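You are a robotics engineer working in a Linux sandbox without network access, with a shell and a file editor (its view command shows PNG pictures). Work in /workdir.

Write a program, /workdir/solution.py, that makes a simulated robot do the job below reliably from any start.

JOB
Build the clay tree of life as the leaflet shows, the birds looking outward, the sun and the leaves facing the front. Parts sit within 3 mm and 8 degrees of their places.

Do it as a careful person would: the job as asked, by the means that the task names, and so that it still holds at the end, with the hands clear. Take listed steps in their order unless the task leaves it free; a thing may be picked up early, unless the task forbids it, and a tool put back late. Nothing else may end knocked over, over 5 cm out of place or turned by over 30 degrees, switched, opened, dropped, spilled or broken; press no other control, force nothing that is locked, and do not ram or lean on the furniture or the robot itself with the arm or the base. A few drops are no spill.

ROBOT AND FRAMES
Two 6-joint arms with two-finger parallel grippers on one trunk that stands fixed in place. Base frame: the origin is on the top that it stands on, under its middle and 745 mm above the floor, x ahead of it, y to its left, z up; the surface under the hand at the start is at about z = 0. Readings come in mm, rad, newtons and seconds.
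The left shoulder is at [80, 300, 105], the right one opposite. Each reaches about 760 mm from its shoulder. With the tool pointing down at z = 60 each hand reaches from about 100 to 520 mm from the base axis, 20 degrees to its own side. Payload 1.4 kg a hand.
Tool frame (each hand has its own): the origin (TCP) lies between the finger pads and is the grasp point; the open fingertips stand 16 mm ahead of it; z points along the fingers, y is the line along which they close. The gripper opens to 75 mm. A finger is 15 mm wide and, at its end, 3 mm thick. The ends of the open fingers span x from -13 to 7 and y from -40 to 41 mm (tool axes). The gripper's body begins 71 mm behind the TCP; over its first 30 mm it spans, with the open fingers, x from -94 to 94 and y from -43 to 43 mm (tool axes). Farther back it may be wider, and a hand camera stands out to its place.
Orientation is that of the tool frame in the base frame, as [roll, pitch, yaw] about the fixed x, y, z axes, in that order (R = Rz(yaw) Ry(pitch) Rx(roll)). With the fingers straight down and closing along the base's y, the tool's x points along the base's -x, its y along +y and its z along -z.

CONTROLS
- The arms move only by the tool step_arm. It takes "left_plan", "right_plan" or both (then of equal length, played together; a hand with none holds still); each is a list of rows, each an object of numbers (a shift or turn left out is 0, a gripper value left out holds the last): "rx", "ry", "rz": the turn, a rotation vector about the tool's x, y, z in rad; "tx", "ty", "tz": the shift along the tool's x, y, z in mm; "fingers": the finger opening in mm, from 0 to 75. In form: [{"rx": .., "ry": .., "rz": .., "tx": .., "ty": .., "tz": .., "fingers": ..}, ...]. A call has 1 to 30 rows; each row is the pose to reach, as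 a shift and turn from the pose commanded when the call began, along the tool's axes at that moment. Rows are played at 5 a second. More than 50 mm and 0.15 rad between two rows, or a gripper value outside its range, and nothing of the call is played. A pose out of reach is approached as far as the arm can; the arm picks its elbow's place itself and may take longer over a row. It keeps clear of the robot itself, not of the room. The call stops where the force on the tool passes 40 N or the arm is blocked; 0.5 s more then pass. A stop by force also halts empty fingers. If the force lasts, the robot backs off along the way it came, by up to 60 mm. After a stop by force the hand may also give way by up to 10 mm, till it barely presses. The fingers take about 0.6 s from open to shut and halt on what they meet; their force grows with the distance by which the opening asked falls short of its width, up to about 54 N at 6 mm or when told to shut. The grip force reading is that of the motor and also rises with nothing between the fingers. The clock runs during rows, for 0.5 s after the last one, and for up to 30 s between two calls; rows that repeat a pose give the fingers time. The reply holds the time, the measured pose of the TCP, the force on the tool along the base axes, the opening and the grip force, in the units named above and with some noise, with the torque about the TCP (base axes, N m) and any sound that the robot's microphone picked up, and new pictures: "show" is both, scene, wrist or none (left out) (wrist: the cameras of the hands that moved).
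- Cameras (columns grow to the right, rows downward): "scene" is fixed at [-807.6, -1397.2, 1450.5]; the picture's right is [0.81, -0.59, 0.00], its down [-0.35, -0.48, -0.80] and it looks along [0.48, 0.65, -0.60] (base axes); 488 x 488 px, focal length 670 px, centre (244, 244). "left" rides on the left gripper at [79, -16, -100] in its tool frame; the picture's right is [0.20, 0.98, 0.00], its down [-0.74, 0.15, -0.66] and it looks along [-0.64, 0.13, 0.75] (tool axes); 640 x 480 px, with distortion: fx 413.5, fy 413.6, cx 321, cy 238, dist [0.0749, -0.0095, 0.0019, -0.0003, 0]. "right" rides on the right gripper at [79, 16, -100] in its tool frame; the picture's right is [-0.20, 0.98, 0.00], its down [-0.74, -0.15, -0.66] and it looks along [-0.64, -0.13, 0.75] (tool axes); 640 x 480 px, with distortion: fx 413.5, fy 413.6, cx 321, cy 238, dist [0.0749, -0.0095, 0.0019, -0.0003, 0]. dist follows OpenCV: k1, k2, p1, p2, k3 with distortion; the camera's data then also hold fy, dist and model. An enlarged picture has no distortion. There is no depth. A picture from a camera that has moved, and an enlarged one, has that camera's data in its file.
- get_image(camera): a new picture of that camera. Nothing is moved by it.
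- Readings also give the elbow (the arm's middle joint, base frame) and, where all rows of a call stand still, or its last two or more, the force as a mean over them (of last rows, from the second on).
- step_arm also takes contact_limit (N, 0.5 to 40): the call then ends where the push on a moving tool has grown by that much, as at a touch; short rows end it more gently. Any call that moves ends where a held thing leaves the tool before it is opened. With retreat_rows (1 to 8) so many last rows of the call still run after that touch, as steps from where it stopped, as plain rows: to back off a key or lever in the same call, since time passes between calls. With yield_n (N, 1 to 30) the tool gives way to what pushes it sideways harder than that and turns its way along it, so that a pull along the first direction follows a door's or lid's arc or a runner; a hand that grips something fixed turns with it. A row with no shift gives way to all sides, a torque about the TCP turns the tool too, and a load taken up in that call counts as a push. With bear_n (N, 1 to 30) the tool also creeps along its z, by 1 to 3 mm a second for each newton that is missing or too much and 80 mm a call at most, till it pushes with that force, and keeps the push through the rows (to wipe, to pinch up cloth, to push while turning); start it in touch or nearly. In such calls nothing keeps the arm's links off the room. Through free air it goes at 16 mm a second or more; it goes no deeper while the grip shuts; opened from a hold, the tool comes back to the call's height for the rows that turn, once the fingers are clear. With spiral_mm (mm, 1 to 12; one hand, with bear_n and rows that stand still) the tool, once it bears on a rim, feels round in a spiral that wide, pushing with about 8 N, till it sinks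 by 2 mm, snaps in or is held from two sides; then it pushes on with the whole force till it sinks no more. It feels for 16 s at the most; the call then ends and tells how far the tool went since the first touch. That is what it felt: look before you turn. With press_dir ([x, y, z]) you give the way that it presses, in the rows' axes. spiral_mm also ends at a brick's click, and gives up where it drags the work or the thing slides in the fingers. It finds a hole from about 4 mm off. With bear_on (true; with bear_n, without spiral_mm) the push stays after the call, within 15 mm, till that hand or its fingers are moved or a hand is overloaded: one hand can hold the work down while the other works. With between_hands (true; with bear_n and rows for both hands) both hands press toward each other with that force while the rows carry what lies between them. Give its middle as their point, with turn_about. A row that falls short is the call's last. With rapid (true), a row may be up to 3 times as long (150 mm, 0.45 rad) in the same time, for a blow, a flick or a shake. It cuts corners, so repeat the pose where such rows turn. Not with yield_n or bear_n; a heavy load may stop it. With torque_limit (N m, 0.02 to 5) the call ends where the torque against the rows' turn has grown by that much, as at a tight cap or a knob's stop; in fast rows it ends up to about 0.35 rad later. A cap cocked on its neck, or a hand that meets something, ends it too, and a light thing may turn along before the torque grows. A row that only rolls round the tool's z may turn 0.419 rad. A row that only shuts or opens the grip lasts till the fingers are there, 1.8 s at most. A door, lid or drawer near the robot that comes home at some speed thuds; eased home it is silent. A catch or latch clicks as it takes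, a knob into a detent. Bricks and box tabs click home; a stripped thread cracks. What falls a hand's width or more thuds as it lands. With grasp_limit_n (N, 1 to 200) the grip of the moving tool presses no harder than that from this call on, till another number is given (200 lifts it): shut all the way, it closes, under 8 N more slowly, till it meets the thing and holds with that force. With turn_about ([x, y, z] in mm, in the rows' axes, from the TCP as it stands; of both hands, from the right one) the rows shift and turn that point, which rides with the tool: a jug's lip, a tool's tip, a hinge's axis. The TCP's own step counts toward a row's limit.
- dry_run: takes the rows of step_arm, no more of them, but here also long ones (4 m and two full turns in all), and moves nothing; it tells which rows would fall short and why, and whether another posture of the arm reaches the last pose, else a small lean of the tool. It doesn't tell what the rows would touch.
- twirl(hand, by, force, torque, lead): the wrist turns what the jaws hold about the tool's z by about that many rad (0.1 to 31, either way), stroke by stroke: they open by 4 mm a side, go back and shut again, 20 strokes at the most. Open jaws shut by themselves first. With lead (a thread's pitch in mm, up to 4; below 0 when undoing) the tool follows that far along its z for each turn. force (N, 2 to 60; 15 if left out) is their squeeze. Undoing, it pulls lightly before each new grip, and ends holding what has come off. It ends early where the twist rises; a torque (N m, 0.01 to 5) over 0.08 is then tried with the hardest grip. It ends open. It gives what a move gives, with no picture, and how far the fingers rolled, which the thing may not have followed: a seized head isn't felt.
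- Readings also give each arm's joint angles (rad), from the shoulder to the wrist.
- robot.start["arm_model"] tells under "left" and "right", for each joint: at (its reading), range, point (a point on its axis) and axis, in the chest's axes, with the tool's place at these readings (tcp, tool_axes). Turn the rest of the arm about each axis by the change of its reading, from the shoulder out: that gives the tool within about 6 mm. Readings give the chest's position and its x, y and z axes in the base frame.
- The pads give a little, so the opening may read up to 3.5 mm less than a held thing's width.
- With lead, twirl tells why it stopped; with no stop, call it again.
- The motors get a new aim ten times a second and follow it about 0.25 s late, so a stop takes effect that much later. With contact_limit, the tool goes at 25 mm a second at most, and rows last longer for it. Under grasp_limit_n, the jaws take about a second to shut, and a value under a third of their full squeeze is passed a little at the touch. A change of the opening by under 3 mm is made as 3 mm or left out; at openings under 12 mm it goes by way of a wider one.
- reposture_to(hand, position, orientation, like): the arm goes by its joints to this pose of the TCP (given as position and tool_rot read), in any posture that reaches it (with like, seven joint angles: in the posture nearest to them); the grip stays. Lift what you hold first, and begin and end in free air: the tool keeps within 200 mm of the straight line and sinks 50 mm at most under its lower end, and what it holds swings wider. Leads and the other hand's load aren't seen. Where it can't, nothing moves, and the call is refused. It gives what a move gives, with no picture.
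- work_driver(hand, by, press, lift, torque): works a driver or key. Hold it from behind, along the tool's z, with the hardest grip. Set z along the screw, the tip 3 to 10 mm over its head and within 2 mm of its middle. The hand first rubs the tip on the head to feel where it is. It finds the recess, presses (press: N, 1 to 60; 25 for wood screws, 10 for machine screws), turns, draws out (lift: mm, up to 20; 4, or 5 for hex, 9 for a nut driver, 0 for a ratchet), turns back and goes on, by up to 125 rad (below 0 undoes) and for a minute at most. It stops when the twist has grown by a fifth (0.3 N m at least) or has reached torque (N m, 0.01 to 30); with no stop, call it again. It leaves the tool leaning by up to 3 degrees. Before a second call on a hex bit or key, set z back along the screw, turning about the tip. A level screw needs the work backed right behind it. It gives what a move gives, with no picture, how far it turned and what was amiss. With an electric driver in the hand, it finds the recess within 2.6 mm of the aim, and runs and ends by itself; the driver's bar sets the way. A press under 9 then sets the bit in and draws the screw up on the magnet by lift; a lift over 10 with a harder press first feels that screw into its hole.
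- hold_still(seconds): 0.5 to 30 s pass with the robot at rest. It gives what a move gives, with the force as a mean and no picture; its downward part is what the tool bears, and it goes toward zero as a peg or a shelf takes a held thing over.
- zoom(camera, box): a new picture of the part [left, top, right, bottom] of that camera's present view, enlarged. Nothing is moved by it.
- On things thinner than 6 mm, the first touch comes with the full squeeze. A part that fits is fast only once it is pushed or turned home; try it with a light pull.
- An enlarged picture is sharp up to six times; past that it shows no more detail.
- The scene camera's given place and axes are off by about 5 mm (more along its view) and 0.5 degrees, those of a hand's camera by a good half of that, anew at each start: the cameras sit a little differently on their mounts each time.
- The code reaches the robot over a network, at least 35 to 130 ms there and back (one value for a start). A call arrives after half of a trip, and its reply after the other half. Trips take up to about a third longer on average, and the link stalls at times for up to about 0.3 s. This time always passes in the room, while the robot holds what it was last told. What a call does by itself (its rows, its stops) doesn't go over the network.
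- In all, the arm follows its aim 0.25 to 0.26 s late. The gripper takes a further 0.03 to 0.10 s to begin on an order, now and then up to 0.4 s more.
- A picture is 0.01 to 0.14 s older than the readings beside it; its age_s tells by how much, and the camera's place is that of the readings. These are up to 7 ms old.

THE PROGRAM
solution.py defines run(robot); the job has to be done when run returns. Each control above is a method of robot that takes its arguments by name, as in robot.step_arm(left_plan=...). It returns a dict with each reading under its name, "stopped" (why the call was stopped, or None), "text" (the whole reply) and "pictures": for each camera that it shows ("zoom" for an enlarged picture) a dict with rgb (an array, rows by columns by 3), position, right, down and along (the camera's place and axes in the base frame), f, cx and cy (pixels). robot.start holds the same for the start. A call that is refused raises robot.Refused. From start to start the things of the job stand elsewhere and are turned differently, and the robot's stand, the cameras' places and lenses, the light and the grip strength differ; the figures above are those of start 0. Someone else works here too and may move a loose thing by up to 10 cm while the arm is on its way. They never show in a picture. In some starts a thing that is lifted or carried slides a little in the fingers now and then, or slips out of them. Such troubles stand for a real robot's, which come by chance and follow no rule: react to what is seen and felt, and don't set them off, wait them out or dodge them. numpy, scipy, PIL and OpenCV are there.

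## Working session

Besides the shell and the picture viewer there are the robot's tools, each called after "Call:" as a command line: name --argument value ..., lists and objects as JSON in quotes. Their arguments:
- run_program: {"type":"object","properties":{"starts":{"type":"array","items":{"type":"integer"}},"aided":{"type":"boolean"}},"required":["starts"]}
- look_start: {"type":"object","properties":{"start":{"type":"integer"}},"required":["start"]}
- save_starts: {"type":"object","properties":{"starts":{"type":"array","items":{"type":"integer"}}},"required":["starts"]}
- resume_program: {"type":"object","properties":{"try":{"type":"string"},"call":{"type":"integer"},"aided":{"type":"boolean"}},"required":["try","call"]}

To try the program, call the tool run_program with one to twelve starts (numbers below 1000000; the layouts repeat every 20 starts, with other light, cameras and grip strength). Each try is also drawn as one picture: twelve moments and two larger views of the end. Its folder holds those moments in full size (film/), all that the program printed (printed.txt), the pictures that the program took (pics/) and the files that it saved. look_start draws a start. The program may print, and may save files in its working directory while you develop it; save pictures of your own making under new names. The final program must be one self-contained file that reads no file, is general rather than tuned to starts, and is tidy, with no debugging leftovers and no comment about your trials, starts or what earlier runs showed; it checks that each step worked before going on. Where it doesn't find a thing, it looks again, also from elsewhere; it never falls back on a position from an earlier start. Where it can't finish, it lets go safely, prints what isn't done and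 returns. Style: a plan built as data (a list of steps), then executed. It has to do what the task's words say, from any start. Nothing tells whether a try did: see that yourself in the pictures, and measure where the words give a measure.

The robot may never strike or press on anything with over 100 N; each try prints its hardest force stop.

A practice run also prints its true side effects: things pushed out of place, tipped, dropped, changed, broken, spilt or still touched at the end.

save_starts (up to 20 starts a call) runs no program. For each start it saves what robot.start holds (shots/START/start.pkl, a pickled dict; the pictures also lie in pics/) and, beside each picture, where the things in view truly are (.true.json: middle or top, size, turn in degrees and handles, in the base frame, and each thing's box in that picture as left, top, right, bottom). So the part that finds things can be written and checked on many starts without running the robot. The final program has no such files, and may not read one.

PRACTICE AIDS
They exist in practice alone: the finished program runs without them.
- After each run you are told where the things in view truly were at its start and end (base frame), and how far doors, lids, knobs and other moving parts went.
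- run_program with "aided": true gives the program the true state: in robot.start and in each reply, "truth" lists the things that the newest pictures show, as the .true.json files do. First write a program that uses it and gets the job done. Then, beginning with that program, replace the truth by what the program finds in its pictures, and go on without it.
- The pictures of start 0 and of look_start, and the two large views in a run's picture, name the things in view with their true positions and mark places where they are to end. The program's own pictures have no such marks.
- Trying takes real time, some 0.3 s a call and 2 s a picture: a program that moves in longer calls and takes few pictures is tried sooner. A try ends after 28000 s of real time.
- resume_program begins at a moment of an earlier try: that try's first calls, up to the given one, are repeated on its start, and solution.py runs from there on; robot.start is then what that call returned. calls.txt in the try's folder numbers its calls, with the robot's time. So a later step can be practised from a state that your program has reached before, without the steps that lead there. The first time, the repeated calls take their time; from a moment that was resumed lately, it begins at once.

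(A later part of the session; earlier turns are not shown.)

```bash
cd /workdir; cat src/h_carry* src/i_find*
```

```text
# --------------------------------------------------------------------------- choosing how to carry a part

BACK_OFF = 48.0     # mm along the fingers between a grip and where the hand starts for it
HOVER = 12.0        # mm over a hole or a post at which a part arrives
SLACK = 14.0        # mm by which the fingers open wider than a part
DROP = 1.0          # mm over its seat at which a part is let go
LIFT = 28.0         # mm that free a part from a rack's hole or stub

# How a part is carried: how hard that is, the part, the arm, the tool's pose in the part's frame, the part's width
# there, and the arm's postures before it takes the part and over the seat.
Carry = namedtuple('Carry', 'cost thing arm grasp width start arrival')


class Seat:
    """Where a part is to end: its pose in its support's frame, and how far above that it begins to engage."""

    def __init__(self, support, place, rise, peg):
        self.support, self.place, self.rise = support, place, rise
        self.mouth = place.p + (rise - peg) * Z

    def pose(self, height=0.0):
        return self.support.pose * self.place.shifted(height * Z)

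    def spin_for(self, thing):
        """Of the turns about its axis with which a part may stand here, the nearest to the one it has."""
        return Pose(R=about(Z, (self.pose().inverse() * thing.pose).yaw if KINDS[thing.kind].spins == ROUND else 0))

    def error_of(self, thing):
        """A part's pose, counted from the one that it should have."""
        return (self.pose() * self.spin_for(thing)).inverse() * thing.pose

    def holds(self, thing, leeway=1.0):
        error = self.error_of(thing)
        return max(length(error.p[:2]) / 2.2, error.p[2] / 2, -error.p[2] / 3.5, error.tilt / 6, abs(error.yaw) / 6) < leeway


def along_fingers(tool, by):
    return tool.shifted(by * tool.up)


def draw_back(arm, by=BACK_OFF):
    """Move a hand back along its fingers, as nearly so as it reaches."""
    arm.inch(arm.tool_at(arm.solve(along_fingers(arm.pose, -by), arm.posture, .03)[0]), 3.5, learn=False)


@lru_cache(None)
def grasps_of(grip, spins):
    """The tool's poses in a part's frame for a grip, how awkward each is, and which two of them are as good as one."""
    yaw, pitch, roll = combinations(grip.yaws, range(0, 85, 5), grip.rolls)
    turns = hand_turn(yaw, pitch, roll)
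    spin = wrap(yaw - yaw[:, None], 360)
    alike = (pitch == pitch[:, None]) & (roll == roll[:, None]) & np.isin(spin, wrap(np.array(spins), 360))
    awkward = np.abs(pitch - 25) / 25 + np.maximum(20 - pitch, 0) / 12 + np.abs(roll) / 10
    return Pose(grip.height * Z - turns @ [-1, 0, grip.depth], turns), awkward, alike


def efforts(room, arm, pose, grasps, width, rise, cloud):
    """How hard it is to take or leave a part at a pose with each of some grasps (inf: it can't be done).

    Also gives the postures with the hand drawn back along its fingers, and with the part lifted by rise.
    What the part stands on may be nearly touched, the rest of the cloud needs more room.
    """
    tools, under, arm = pose * grasps, length(cloud - pose.p) < 24, arm.emptied()
    surroundings = [cKDTree(np.vstack([points, -1e3 * Z]), balanced_tree=False) for points in (cloud[~under], cloud[under])]
    at, miss = arm.solve(tools)
    lifted, lifted_miss = arm.solve(tools.shifted(rise * Z), at)
    back, back_miss = arm.solve(along_fingers(tools, -BACK_OFF), at)
    margin = np.minimum([at, lifted] - arm.chain.low, arm.chain.high - [at, lifted]).min((0, 2))
    cost = 12 * np.maximum(.2 - margin, 0) + 2 * (np.maximum(at[:, 1] - .8, 0) + np.maximum(.9 - at[:, 2], 0))
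    cost += np.where((np.maximum(miss, lifted_miss) < .3) & (back_miss < 12), back_miss / 10, np.inf)
    stations = [(back, share, min(width + SLACK, OPEN)) for share in (0, .3, .65, 1)]
    stations += [(lifted, share, width) for share in np.linspace(0, 1, int(rise / 15) + 2)]
    for obstacles, least, enough, sink in zip(surroundings, (2.5, .5), (14, 5), (12, 0)):
        free = np.full(len(cost), np.inf)
        for end, share, gap in stations:
            k = np.flatnonzero((cost < np.inf) & (free > least))
            if len(k):
                free[k] = np.minimum(free[k], room.clearance(arm, at[k] + share * (end[k] - at[k]), obstacles, gap,
                                                             company=False, sink=sink))
        cost += np.where(free > least, 2.5 * np.maximum(1 - free / enough, 0), np.inf)
    return cost, back, lifted


def giving_efforts(room, arm, seat, grasps, width, obstacles):
    """How hard it is to seat a part with each of some grasps, in sight of the hand's camera; the postures over it."""
    cost, _, over = efforts(room, arm, seat.pose(DROP), grasps, width, seat.rise + HOVER, obstacles.data)
    cameras = (seat.pose(seat.rise) * grasps)(arm.calibration.mount.p)
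    sight = np.linspace(seat.support.pose(seat.mouth), cameras, 24)[6:]
    return cost + 2 * (obstacles.query(sight, distance_upper_bound=4)[0].min(0) < 4), over


def plan_onward(room, arm, width, seat):
    """The carry to a seat of a part that is in the hand already."""
    thing, spins = arm.held, np.array(KINDS[arm.held.kind].spins)
    grasps = Pose(np.zeros((len(spins), 3)), about(Z, spins)) * thing.place.inverse()
    cost, over = giving_efforts(room, arm, seat, grasps, width, room.obstacles())
    cost += .3 * np.abs(over - arm.posture).max(1)
    return Carry(cost.min(), thing, arm, thing.place.inverse(), width, None, over[cost.argmin()])


def plan_carry(room, thing, start, seat):
    """The arm and grip that can best take a part from a pose to a seat."""
    kind, obstacles, best = KINDS[thing.kind], room.obstacles(thing), Carry(np.inf, thing, *[None] * 5)
    for arm, grip in product(room.arms, kind.grips):
        grasps, awkward, alike = grasps_of(grip, kind.spins)
        lift = thing.seat.rise + HOVER if thing.seat else LIFT
        taking, before, _ = efforts(room, arm, start, grasps, grip.width, lift, obstacles.data)
        if (taking + awkward).min() >= best.cost:
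            continue
        giving, over = giving_efforts(room, arm, seat, grasps, grip.width, obstacles)
        cost = np.where(alike, (taking + awkward)[:, None] + giving + .3 * np.abs(before[:, None] - over).max(2), np.inf)
        cost += length(seat.pose().p - start.p) / 120
        a, b = np.unravel_index(cost.argmin(), cost.shape)
        if cost[a, b] < best.cost:
            best = Carry(cost[a, b], thing, arm, grasps[a], grip.width, before[a], over[b])
    return best


def stops_for(room, thing):
    """Seats on which a part may stand for a while: empty holes of the racks, or else the bare mat."""
    kind, footprints = KINDS[thing.kind], cKDTree(room.obstacles(thing, *room.racks).data[:, :2])
    if kind.peg:
        places = [(rack, RACK_TOP * Z) for rack in room.racks
                  if rack.kind == 'peg rack' and footprints.query(rack.pose.p[:2])[0] > 30]
    else:
        footprints = cKDTree(room.obstacles(thing).data[:, :2])
        spots = combinations(*(np.arange(low + 30, high - 30, 30) for low, high in zip(footprints.mins, footprints.maxes)), [0]).T
        places = [(room.mat, spot) for spot in spots if footprints.query(spot[:2])[0] > 45]
    places.sort(key=lambda place: length(place[0].pose(place[1]) - 280 * X))
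    for (support, at), yaw in product(places, (0,) if kind.spins == ROUND else (0, 180)):
        yield Seat(support, Pose(at, about(Z, yaw - support.pose.yaw)), kind.peg, kind.peg)


def plan_detour(room, thing, seat):
    """A place to set a part down, from which another grip or the other arm can take it on, and the carry there."""
    options = []
    for stop in islice(stops_for(room, thing), 40):
        onward = plan_carry(room, thing, stop.pose(), seat)
        carry = plan_carry(room, thing, thing.pose, stop) if onward.cost < np.inf else onward
        if carry.cost < np.inf:
            options.append((carry.cost + onward.cost, stop, carry))
        if len(options) == 5:
            break
    return min(options, key=lambda option: option[0])[1:] if options else None


def plan_fetch(room, things, seat):
    """The next carry that brings one of some like parts to a seat or nearer to it, and where that carry ends."""
    for thing in sorted(things, key=lambda thing: length(thing.pose.p - seat.pose().p)):
        for _ in range(2 if thing.kind in TWO_FACED else 1):
            carry = plan_carry(room, thing, thing.pose, seat)
            plan = (seat, carry) if carry.cost < np.inf else plan_detour(room, thing, seat)
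            if plan:
                return plan
            if thing.kind in TWO_FACED:
                thing.place = thing.place * Pose(R=about(Z, 180))
    raise Setback(f'no grip brings the {things[0].kind} to its place')


# --------------------------------------------------------------------------- finding the things

CELL = np.array([4.0, 4.0, 6.0])
CORNER, CELLS = np.array([120.0, -540.0, 2.0]), (100, 282, 13)
BARE = len(COLOURS)
MAT_SPOTS = combinations(range(205, 500, 30), range(-500, 520, 40), (0, 60)).T
TREE_SPOTS = combinations((-50, 0, 40), range(-160, 161, 40), (0, 70, 140, 200)).T


def paint_maps(picture):
    """For every second pixel: its likeness to each paint, and last to the bare mat or table."""
    rgb = cv2.resize(picture.rgb, None, fx=.5, fy=.5, interpolation=cv2.INTER_AREA)
    maps = likeness(rgb[:, :, None], np.arange(len(COLOURS)))
    bare = np.maximum(maps[..., WHITE], maps[..., WOOD] * (np.ptp(rgb, axis=2) < .62 * rgb.max(2)))
    narrow = cv2.morphologyEx(rgb[..., 2], cv2.MORPH_TOPHAT, cv2.getStructuringElement(cv2.MORPH_ELLIPSE, (17, 17)))
    maps[..., WHITE] *= np.clip(narrow / (rgb[..., 2] + 1) * 8 - .4, 0, 1)     # the mat is white too, but wide
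    return np.dstack([maps, bare]).astype(np.float32)


class Volume:
    """For each cell of the space over the mat: how well all pictures agree that it has each paint."""

    def __init__(self, pictures):
        cells = (CORNER + np.moveaxis(np.indices(CELLS), 0, -1) * CELL).reshape(-1, 3)
        total, weight = np.zeros((len(cells), BARE + 1), np.float32), np.zeros(len(cells), np.float32)
        for picture in pictures:
            k = np.flatnonzero(picture.shows(cells))
            u, v = (picture.project(cells[k]) / 2).astype(int).T
            near = np.minimum((350 / length(cells[k] - picture.camera.p)) ** 2, 1).astype(np.float32)
            total[k] += paint_maps(picture)[v, u] * near[:, None]
            weight[k] += near
        self.paints = (total / (weight[:, None] + .6)).reshape(*CELLS, -1).transpose(3, 2, 0, 1).copy()

    def places(self, shape, attitudes, count=8):
        """Where a shape, in one of some attitudes, best has its paints inside and not round it: the best poses."""
        points, faces = shape.scatter(150)
        paints, normals = shape.paint[faces], shape.normals[faces]
        probes = np.stack([points - 2 * normals, points + 9 * normals])
        useful = (cKDTree(shape.cloud).query(probes[1])[0] > 6) & ~np.isin(paints, (WOOD, DARK))
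        padded, scores = np.pad(self.paints, ((0, 0), (0, 0), (50, 50), (50, 50))), []
        for attitude in attitudes:
            cells = np.round((attitude(probes[:, useful]) - CORNER * Z) / CELL).astype(int) + [50, 50, 0]
            held = ((cells[..., 2] >= 0) & (cells[..., 2] < CELLS[2])).all(0)
            inside, outside = (np.mean([padded[paint, z, x:x + CELLS[0], y:y + CELLS[1]] for paint, (x, y, z)
                                        in zip(paints[useful][held], side[held])], 0) for side in cells)
            scores.append(inside - outside)
        best, which, found = np.max(scores, 0), np.argmax(scores, 0), []
        for _ in range(count):
            x, y = np.unravel_index(best.argmax(), best.shape)
            found.append(attitudes[which[x, y]].shifted((CORNER + CELL * [x, y, 0]) * [1, 1, 0]))
            best[max(x - 5, 0):x + 6, max(y - 5, 0):y + 6] = -1
        return found

    def bare_until(self, area, side):
        """How far the table beside an area is bare, to the right (0) or to the left (1)."""
        (near, right), (far, left) = np.clip((area - CORNER[:2]) // CELL[:2], 0, CELLS[:2]).astype(int)
        strips = (self.paints[BARE, 0, near:far] > .3).mean(0) > .6
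        outward = strips[left:] if side else strips[:right][::-1]
        return area[side, 1] + (2 * side - 1) * CELL[1] * np.argmin(np.r_[outward, False])


def attitudes_of(kind):
    """The ways that a kind of thing stands at the origin."""
    step = np.clip(200 / length(SHAPES[kind].points[:, :2]).max(), 2, 15)
    yaws = [0] if KINDS[kind].spins == ROUND else np.arange(-90, 90 if kind in TWO_FACED else 270, step)
    return [Pose((RACK_TOP if KINDS[kind].peg else 0) * Z, about(Z, yaw)) for yaw in yaws]


def best_views(pictures, shape, pose, count=5):
    """The pictures that show a thing whole and from nearest."""
    points = pose(shape.cloud[::40])
    worth = [picture.shows(points).mean() ** 2 / length(points.mean(0) - picture.camera.p) for picture in pictures]
    return [pictures[k] for k in np.argsort(worth)[::-1][:count] if worth[k] > .3 * max(worth)]


def petal_turns(kind, pose):
    """Poses to begin fitting from: a flower is round enough to build with, but its petals show."""
    return [pose * Pose(R=about(Z, spin)) for spin in ((0, 15, -15) if 'flower' in kind else (0,))]


def fit_in(pictures, kind, pose, doubt=5.0, others=()):
    """The fit of a thing in the pictures that show it best."""
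    shape, lean = SHAPES[kind], 1 if pose.tilt < 5 else 10
    return best_fit(best_views(pictures, shape, pose), shape, [(guess, 1.6 * doubt) for guess in petal_turns(kind, pose)],
                    (doubt, doubt, lean, lean, lean, 10), others)


def overlaps(thing, others):
    return any(cKDTree(other.cloud).query(thing.cloud[::10])[0].mean() < 7 for other in others
               if length(other.pose.p - thing.pose.p) < 200)


def find_trunk(pictures, volume, known=None, others=()):
    """The trunk's pose, turned so that its two holes are in front; None if it doesn't show."""
    shape = SHAPES['trunk']
    if known:
        best = fit_in(pictures, 'trunk', known.pose, others=others)
        if best.score > FOUND:
            return best.pose
    best = max((fit_in(pictures, 'trunk', pose) for pose in volume.places(shape, attitudes_of('trunk'), 2)),
               key=lambda fit: fit.score)
    if best.score < FOUND:
        return None

    def holes(pose):
        if known:
            return -pose.angle_to(known.pose)
        views = best_views(pictures, shape, pose, 6)
        return sum(Fit(views, shape, pose, (1, 1, .3, .1, .1, .1), search=0, focus=(np.array(step.at), 7)).score
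                   for step in PLAN[:2])

    return max((best.pose * Pose(R=about(Z, yaw)) for yaw in (0, 180)), key=holes)


def candidates(volume, kind, former):
    """Things that a kind of part may be: those that were seen before, then new ones where the colours suggest."""
    yield from (thing for thing in former if thing.kind == kind)
    for pose in volume.places(SHAPES[kind], attitudes_of(kind), 30 if kind == 'candle' else 6):
        yield Thing(kind, pose)


def find_parts(pictures, volume, wanted, known, former):
    """Things of the wanted kinds (kind: how many) that are none of the known ones."""
    found = []
    for kind, count in wanted.items():
        fits = {}
        for thing in candidates(volume, kind, former):
            if not overlaps(thing, [t for t in known + found if t is not thing.carrier]):
                seen = fit_in(pictures, kind, thing.pose)
                thing.put(seen.pose, thing.carrier)
                fits[thing] = seen.score
                if seen.score > CERTAIN:
                    found.append(thing)
            if sum(t.kind == kind for t in found) == count:
                break
        for thing in sorted(fits, key=fits.get, reverse=True):
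            if fits[thing] > FOUND and sum(t.kind == kind for t in found) < count and not overlaps(thing, found):
                found.append(thing)
    return found


def racks_under(things):
    """The racks' pieces under the parts that stand in them, each in line with the next."""
    racked = [t for t in things if t.pose.tilt < 20 and (KINDS[t.kind].peg or t.kind == 'candle')]
    racks = []
    for thing in racked:
        line = min((t.pose.p - thing.pose.p for t in racked if t is not thing), key=length, default=Y)
        racks.append(Thing('peg rack' if KINDS[thing.kind].peg else 'candle rack',
                           Pose(thing.pose.p * [1, 1, 0], about(Z, np.degrees(np.arctan2(-line[0], line[1]))))))
    return racks


class Survey:
    """Pictures of some spots from both hands, which also serve to calibrate the arms."""

    def __init__(self, room, spots):
        self.room, self.spots, self.shots = room, spots, {arm: [] for arm in room.arms}
        self.need = {arm: np.where(spots[:, 1] * arm.sign > -110, 1, .2) for arm in room.arms}

    def take(self, count):
        room, low = self.room, self.room.floor
        for arm in room.arms:
            room.park(arm)
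        room.floor = max([175] + [t.cloud[:, 2].max() for t in room.things if t.carrier not in room.arms])
        try:
            for arm in [arm for arm in room.arms if not arm.held]:
                self.tour(arm, count)
                room.park(arm)
        finally:
            room.floor = low

    def tour(self, arm, count):
        calibration, new = arm.calibration, not arm.calibration.samples
        for picture in self.room.tour(arm, self.spots, self.need[arm], count):
            shot = arm.motors, arm.play, camera_over_grid(picture, .1 if new else .03)
            self.shots[arm].append((picture, shot))
            if shot[2]:
                calibration.samples.append(shot)
        if new and len(calibration.samples) >= 5:
            calibration.find_mount([picture for picture, _ in self.shots[arm][:5]], arm.sign)
            calibration.first_fit()
        if new and (len(calibration.samples) < 5 or np.quantile(length(calibration.errors()[1]), .8) > 3):
            calibration.samples.clear()
            calibration.use(0 * calibration.values)
            raise Setback(f"the {arm.side} camera did not make out the mat's grid")
        calibration.fit()

    def pictures(self, *arms):
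        """The pictures, each at its camera's true place."""
        placed = []
        for arm in arms or self.room.arms:
            for picture, shot in self.shots[arm]:
                picture.camera = arm.calibration.camera_by_grid(*shot)
                picture.hands = [(hand_shape(OPEN, arm.sign), arm.calibration.mount.inverse())]
                placed.append(picture)
        return placed

    def match_frames(self):
        """Each arm knows the grid only to within whole squares: make both see the trunk in one place."""
        left, right = (find_trunk(views, Volume(views)) for views in map(self.pictures, self.room.arms))
        if not (left and right):
            return False
        spots = left(TREE_SPOTS[np.abs(TREE_SPOTS).max(1) < 75])
        again = list(self.room.tour(self.room.arms[0], spots, np.ones(len(spots)), 2))
        seen = again and fit_in(again, 'trunk', left)
        if not seen or seen.score < FOUND or length(seen.pose.p - left.p) > 5:
            raise Lost('the trunk has been moved')
        self.room.arms[1].calibration.slide(np.round((left.p - right.p)[:2] / GRID) * GRID)
        return True
```

```bash
cd /workdir; cat src/i_sight* src/j_work* src/k_job*
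```

```text
# --------------------------------------------------------------------------- measuring at close range

FAR, NEAR = 2.5, .6      # mm by which a hand may be off after a long move, and after a short one


class Lost(Setback):
    """A thing is not where it was thought to be."""


def freedom_of(thing):
    """How far a thing may be from its known place on its carrier: mm along, then degrees about, the world's axes."""
    if isinstance(thing.carrier, Arm):
        return 1, 1, 1, 1.5, 1.5, 1.5
    if thing.kind not in KINDS or thing.kind == 'trunk':
        return .7, .7, .05, .05, .05, .3
    if not thing.seat or not thing.seat.rise:
        return 2, 2, .8, 1.5, 1.5, 4
    return (.15, .15, .15, .6, .3, 1.2) if thing.kind in BOUGHS else (.5, .5, .7, 1.5, 1.5, 3)


def lever(reach):
    """What a nudge about one point amounts to at another, so far from it."""
    return np.block([[np.eye(3), -np.cross(np.eye(3), reach)], [np.zeros((3, 3)), np.eye(3)]])


class Sightings:
    """Finds things in pictures from hands that stand still, and corrects the poses of both things and hands by them."""

    def __init__(self, room, pictures, doubt):
        self.room, self.pictures, self.found = room, pictures, []
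        self.doubts = {arm: in_radians(doubt * np.array([1, 1, .8, .12, .12, .12])) for arm in room.arms}
        self.moved = {arm: np.zeros(6) for arm in room.arms}

    def find(self, arm, thing, searches, focus=WHOLE, other_guesses=()):
        """Look for a thing in one hand's picture, ever farther (mm) from where it should be. False if it isn't there."""
        picture = self.pictures[arm].taken_from(arm.camera)
        tries = [(thing.pose, search) for search in searches] + [(guess, searches[-1]) for guess in other_guesses]
        fit = best_fit([picture], thing.shape, tries, (3, 3, 2, *np.maximum(freedom_of(thing)[3:], .4) * 1.5),
                       self.room.screens(thing, arm), focus)
        if fit.score < SEEN:
            return False
        ray = fit.middle - picture.camera.p
        firm = fit.sharpness * .1 / (.25 + (.2 * picture.focal[0] / length(ray)) ** 2)
        # No shape is known to a hair, and that blurs the distance to it most.
        blur = np.diag(in_radians([.1] * 3 + [.1] * 3) ** 2) + np.outer(*[np.r_[.015 * ray, 0, 0, 0]] * 2)
        self.found.append((arm, thing, arm.pose.inverse() * fit.pose, focus[0],
                           np.linalg.solve(np.eye(6) + firm @ blur, firm)))
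        for body in with_carriers(thing):
            if body not in self.moved and body is not self.room.mat:
                self.doubts[body], self.moved[body] = in_radians(freedom_of(body)), np.zeros(6)
        for _ in range(4):
            self.reconcile()
        return True

    def reconcile(self):
        """One round of least squares, in which a thing that has clearly moved is let move farther."""
        bodies = list(self.moved)
        stiffness = 1 / np.concatenate([self.doubts[body] ** 2 + .5 * isinstance(body, Thing) * self.moved[body] ** 2
                                        for body in bodies])
        normal, pull = np.diag(stiffness), -stiffness * np.concatenate(list(self.moved.values()))
        for arm, thing, seen, pivot, weight in self.found:
            slopes = np.hstack([((body in with_carriers(thing)) - (body is arm)) * lever(thing.pose(pivot) - body.pose.p)
                                for body in bodies])
            normal += slopes.T @ weight @ slopes
            pull += slopes.T @ weight @ (arm.pose * seen).step_from(thing.pose, pivot)
        for body, step in zip(bodies, np.linalg.solve(normal, pull).reshape(-1, 6)):
            body.nudge(step)
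            self.moved[body] += step


def slips_of(arm):
    """Poses into which the part in a hand may have swung between the fingers."""
    return [arm.pose * Pose(R=about(Y, angle)) * arm.held.place for angle in (10, -10, 22, -22, 36, -36)]


# --------------------------------------------------------------------------- taking and seating a part

GRIP_FORCE = 20.0     # N
CUBE = combinations(*[(-1, 1)] * 3).T


def close_look(room, arm, thing, doubt, searches, other_guesses=()):
    """Correct a thing's pose by an enlarged picture from one hand. False if it isn't there."""
    picture = arm.look_at(thing.box(searches[-1] + 3))
    return Sightings(room, {arm: picture}, doubt).find(arm, thing, searches, WHOLE, other_guesses)


def check_hold(room, arm):
    """Measure how a part lies in the hand."""
    if not close_look(room, arm, arm.held, NEAR, (3, 9), slips_of(arm)):
        raise Lost(f'the {arm.held.kind} is not to be seen in the hand')


def take(room, carry):
    """Grip a part and lift it clear."""
    arm, thing = carry.arm, carry.thing
    opening, middle, before = min(carry.width + SLACK, OPEN), carry.grasp.p[2] * Z, thing.pose
    room.travel(arm, carry.start, opening)
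    if not close_look(room, arm, thing, FAR, (5, 10), petal_turns(thing.kind, thing.pose)[1:]):
        raise Lost(f'the {thing.kind} is not where it was')
    grip = thing.pose * carry.grasp
    if KINDS[thing.kind].spins == ROUND:
        grip = (before * carry.grasp).shifted(thing.pose(middle) - before(middle))
    arm.settle(along_fingers(grip, -22), 3)
    arm.settle(grip, 1.7, tries=6)
    with suppress(Setback):     # a part that shifts as the fingers meet it ends the call
        arm.set_fingers(0, grasp_limit_n=GRIP_FORCE)
    arm.set_fingers(None)
    if not -6 < arm.gap - carry.width < 4:
        raise Setback(f'the fingers did not close on the {thing.kind}')
    rise = (thing.seat.rise + HOVER if thing.seat else LIFT) * (thing.pose.up if thing.pose.tilt < 20 else Z)
    thing.put(thing.pose, arm)
    arm.held, thing.seat = thing, None
    arm.inch(arm.pose.shifted(rise), 2, learn=False)
    check_hold(room, arm)
    arm.forget_nudges()


class Placing:
    """Brings the part in a hand onto a seat, while the other hand's camera watches from the side."""

    def __init__(self, room, carry, seat):
        self.room, self.carry, self.seat = room, carry, seat
        self.arm, self.watcher, self.thing = carry.arm, room.other(carry.arm), carry.thing
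        self.tree = [thing for thing in with_carriers(seat.support)[::-1] if thing.kind in ('trunk', *BOUGHS)]
        self.bough = self.tree[1] if len(self.tree) > 1 else None

    @property
    def mouth(self):
        return self.seat.support.pose(self.seat.mouth)

    @property
    def error(self):
        return self.seat.error_of(self.thing)

    def aim(self, height):
        """The tool's pose that has the part at a height over the seat."""
        return self.seat.pose(height) * self.seat.spin_for(self.thing) * self.thing.place.inverse()

    def arrive(self):
        """Post the watcher across the line of sight of the carrying hand's camera, then bring the part."""
        room, arm, arrival = self.room, self.arm, self.carry.arrival
        own = unit((self.mouth - arm.tool_at(arrival)(arm.calibration.mount.p)) * [1, 1, 0])

        def cost(sight):
            slope = np.degrees(np.arcsin(-unit(sight)[:, 2]))
            return 4 * np.abs(unit(sight * [1, 1, 0]) @ own) ** 2 + np.abs(slope - 25) / 15 + length(sight) / 200

        seated = arm.tool_at(arrival).shifted(-(self.seat.rise + HOVER) * Z)
        stations = [arrival] + [arm.solve(tool, arrival)[0] for tool in (seated, along_fingers(seated, -BACK_OFF))]
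        for _ in range(3):
            if not room.view(self.watcher, self.mouth, (220, 280, 350, 430), cost, stations):
                room.park(self.watcher)
                continue
            post = self.watcher.posture
            if np.abs(arm.posture - arrival).max() > .1:
                self.view_tree([self.watcher], FAR, (5, 11))
                room.travel(arm, arrival, check=lambda: self.view_tree([self.watcher, arm], FAR, (5, 11)))
            if np.abs(self.watcher.posture - post).max() < .1:
                return
        raise Setback('the other hand finds no place to watch from')

    def view_tree(self, eyes, doubt, searches):
        """Measure the trunk, and the bough under the seat, in whole pictures from some hands."""
        if self.tree:
            seen = Sightings(self.room, {eye: eye.look() for eye in eyes}, doubt)
            if not any([seen.find(eye, thing, searches) for thing in self.tree for eye in eyes]):
                raise Lost('the trunk is not where it was')

    def sight(self, doubt, searches):
        """Measure the part against its seat, in an enlarged picture from each hand."""
        arm, thing, support = self.arm, self.thing, self.seat.support
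        focus = self.seat.mouth, 6 if support in self.room.racks else 45
        framed = np.r_[self.mouth + 24 * CUBE, thing.pose(15 * Z) + 24 * CUBE]
        seen = Sightings(self.room, {eye: eye.look_at(framed) for eye in (arm, self.watcher)}, doubt)
        part = seen.find(arm, thing, (0, *searches), WHOLE, slips_of(arm) if arm.held else ())
        if not any([seen.find(eye, support, searches, focus) for eye in seen.pictures]) and arm.held:
            raise Lost(f'the {support.kind} is not where it was')
        if not (seen.find(self.watcher, thing, searches) or part):
            raise Lost(f'the {thing.kind} is not to be seen at its seat')

    def line_up(self):
        """Hold the part just over the mouth."""
        for within in (.9, 1.0, 1.2, 1.4):
            self.arm.settle(self.aim(self.seat.rise + 3), (.9, .9, 2))
            self.sight(NEAR, (0, 4))
            if length(self.error.p[:2]) < within and self.error.tilt < 1.5:
                return

    def enter(self):
        self.view_tree([self.watcher, self.arm], FAR, (5, 11))
        for _ in range(4):
            self.sight(FAR, (5, 11))
            self.line_up()
            self.arm.inch(self.aim(self.seat.rise - 7), .9, learn=False)
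            self.sight(NEAR, (0, 4))
            if self.error.p[2] < self.seat.rise - 4 and length(self.error.p[:2]) < 2:
                return
            self.arm.inch(self.aim(self.seat.rise + HOVER), learn=False)
        raise Setback(f'the {self.thing.kind} does not go onto its seat')

    def square_bough(self):
        """A bough has play on the post: draw it square to the trunk by the part that is now in its hole."""
        for _ in range(4):
            self.view_tree([self.watcher, self.arm], NEAR, (0, 4))
            tool, back = self.arm.pose, about(Z, -self.bough.place.yaw)
            square = tool.turned(back, self.bough.pose.p).p
            if length(square - tool.p) < 1:
                return
            aim = self.aim(4)
            self.arm.inch(Pose([*square[:2], aim.p[2]], back @ aim.R), 1.2, learn=False)

    def let_go(self):
        arm, thing, seat = self.arm, self.thing, self.seat
        arm.release(min(self.carry.width + SLACK, OPEN))
        thing.seat = seat
        thing.put(seat.pose() * seat.spin_for(thing), seat.support)
        draw_back(arm)

    def run(self):
        arm, thing, seat = self.arm, self.thing, self.seat
        if seat.rise:
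            self.arrive()
            self.enter()
        else:
            self.room.travel(arm, self.carry.arrival)
            check_hold(self.room, arm)
            arm.settle(self.aim(6), 2)
        if self.bough and length((self.mouth - self.bough.pose.p)[:2]) > 75:
            self.square_bough()
        arm.inch(self.aim(DROP), 2, learn=False)
        self.let_go()
        if seat.rise:
            self.sight(NEAR, (0, 4))
        for hand in self.room.arms:
            hand.forget_nudges()
        if not seat.holds(thing):
            raise Setback(f'the {thing.kind} does not sit right')


# --------------------------------------------------------------------------- the whole job

PATIENCE = 12      # setbacks after which the job is given up; half as many at one step


class Job:
    def __init__(self, robot):
        self.room = Room([Arm(robot, side) for side in ('left', 'right')])
        self.built, self.carry, self.surveyed = {}, None, False

    def seat_of(self, step):
        peg = KINDS[step.kind].peg
        return Seat(self.built[step.onto], Pose(step.at, about(Z, step.yaw)), step.mouth - step.at[2] + peg, peg)

    def remaining(self):
        return [step for step in PLAN if step.name not in self.built]

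    def loose(self, kind):
        return [thing for thing in self.room.things if thing.kind == kind and thing not in self.built.values()]

    def in_hand(self, thing):
        return thing.carrier in self.room.arms

    def measure_tree(self, pictures):
        """Measure each part of the tree anew; those that are gone or don't sit right no longer count as built."""
        for step in PLAN:
            thing = self.built.get(step.name)
            if thing:
                seen = fit_in(pictures, thing.kind, thing.pose, 2, self.room.screens(thing, *self.room.arms))
                place = thing.place
                if seen.score > SEEN:
                    thing.put(seen.pose, thing.carrier)
                if step.kind in BOUGHS and thing.seat.holds(thing, 2.5):
                    thing.place = Pose(place.p, about(Z, thing.place.yaw))
                elif thing.seat.holds(thing, 2.5) and (seen.score > SEEN or seen.count < 60):
                    thing.place = place
                elif not any(later.name in self.built for later in PLAN if later.onto == step.name):
                    del self.built[step.name]

    def adopt(self):
        """Count as built the next parts, if they are found in their places."""
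        for step in self.remaining():
            seat = self.seat_of(step)
            thing = next((t for t in self.loose(step.kind) if not self.in_hand(t) and seat.holds(t)), None)
            if not thing:
                return
            thing.put(thing.pose, seat.support)
            self.built[step.name], thing.seat = thing, seat

    def survey(self, spots=MAT_SPOTS, counts=(12, 5, 5)):
        """Find the trunk, what is on it, and every part that is not."""
        room, survey = self.room, Survey(self.room, spots)
        for count in counts:
            survey.take(count)
            if 'trunk' not in self.built and not survey.match_frames():
                continue
            pictures = survey.pictures()
            volume, trunk = Volume(pictures), self.built.get('trunk')
            place = find_trunk(pictures, volume, trunk, room.screens(trunk, *room.arms))
            if not place:
                continue
            self.built.setdefault('trunk', Thing('trunk', place)).put(Pose(place.p * [1, 1, 0], about(Z, place.yaw)))
            self.measure_tree(pictures)
            known = list(self.built.values()) + [arm.held for arm in room.arms if arm.held]
            wanted = Counter(step.kind for step in PLAN) - Counter(thing.kind for thing in known)
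            room.things = known + find_parts(pictures, volume, wanted, known, room.things)
            if len(room.things) > len(PLAN):
                break
        if not room.things:
            raise Lost('the trunk is not to be seen')
        if not room.racks:
            room.racks, room.floor = racks_under(room.things), 0
            cloud = room.obstacles().data[:-1, :2]
            room.area = np.array([cloud.min(0), cloud.max(0) + [15, 0]])
            room.area[:, 1] = [volume.bare_until(room.area, side) for side in (0, 1)]
        self.adopt()
        self.surveyed = True

    def fetch(self, step, seat):
        """Take a part for a step, by way of a stop if no grip serves both to take it and to seat it."""
        room = self.room
        loose = self.loose(step.kind)
        if not loose:
            raise Lost(f'no {step.kind} is to be seen')
        seat, self.carry = plan_fetch(room, loose, seat)
        take(room, self.carry)
        return seat

    def redirect(self, seat):
        """Go on with a part that is in the hand already: to its seat if that can still be done, or else to a stop."""
        room, carry = self.room, self.carry
        check_hold(room, carry.arm)
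        for target in chain([seat], islice(stops_for(room, carry.thing), 40)):
            onward = plan_onward(room, carry.arm, carry.width, target)
            if onward.cost < np.inf:
                self.carry = onward
                return target
        raise Setback(f'there is no place for the {carry.thing.kind} as it lies in the hand')

    def work_on(self, step):
        seat = self.seat_of(step)
        target = self.redirect(seat) if any(arm.held for arm in self.room.arms) else self.fetch(step, seat)
        Placing(self.room, self.carry, target).run()
        if target is seat:
            self.built[step.name] = self.carry.thing

    def inspect(self):
        """Look the finished tree over. Where a bough has swung, its last part is to be seated again."""
        trunk = self.built['trunk']
        self.survey(trunk.pose(TREE_SPOTS), (4, 3))
        for name in BOUGHS:
            last = [step for step in PLAN if name in (step.onto, self.onto(step.onto))][-1]
            reach = max(step.at[1] for step in PLAN if step.onto == name)
            if name in self.built and abs(np.radians(self.built[name].place.yaw)) * reach > 2:
                self.built.pop(last.name, None)

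    @staticmethod
    def onto(name):
        return next((step.onto for step in PLAN if step.name == name), None)

    def get_clear(self):
        """After a setback: note what is no longer held, and draw both hands out of whatever they are in."""
        room = self.room
        for arm in room.arms:
            arm.set_fingers(None)
            if arm.held and arm.gap < 3:
                room.things.remove(arm.held)
                arm.held, self.surveyed = None, False
            if not arm.held and arm.squeeze > 2:
                arm.release(min(arm.gap + SLACK, OPEN))
            for _ in range(8):
                if room.clearance(arm, arm.posture, room.obstacles(), arm.gap, company=False)[0] > 6:
                    break
                arm.inch(arm.pose.shifted(20 * Z) if arm.held else along_fingers(arm.pose, -20), learn=False)
            arm.forget_nudges()

    def advance(self):
        """Do the next thing that is to be done. True when all is done."""
        if not self.surveyed:
            self.survey()
        elif self.remaining():
            self.work_on(self.remaining()[0])
        else:
            self.inspect()
            return not self.remaining()

    def run(self):
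        for arm in self.room.arms:
            arm.anchor()
        setbacks = Counter()
        while sum(setbacks.values()) < PATIENCE and max(setbacks.values(), default=0) < PATIENCE / 2:
            try:
                if setbacks:
                    self.get_clear()
                while not self.advance():
                    pass
                return
            except Setback as setback:
                print(f'Setback: {setback}.')
                setbacks[len(self.built)] += 1
                self.surveyed &= not isinstance(setback, Lost) and setbacks[len(self.built)] % 2
```

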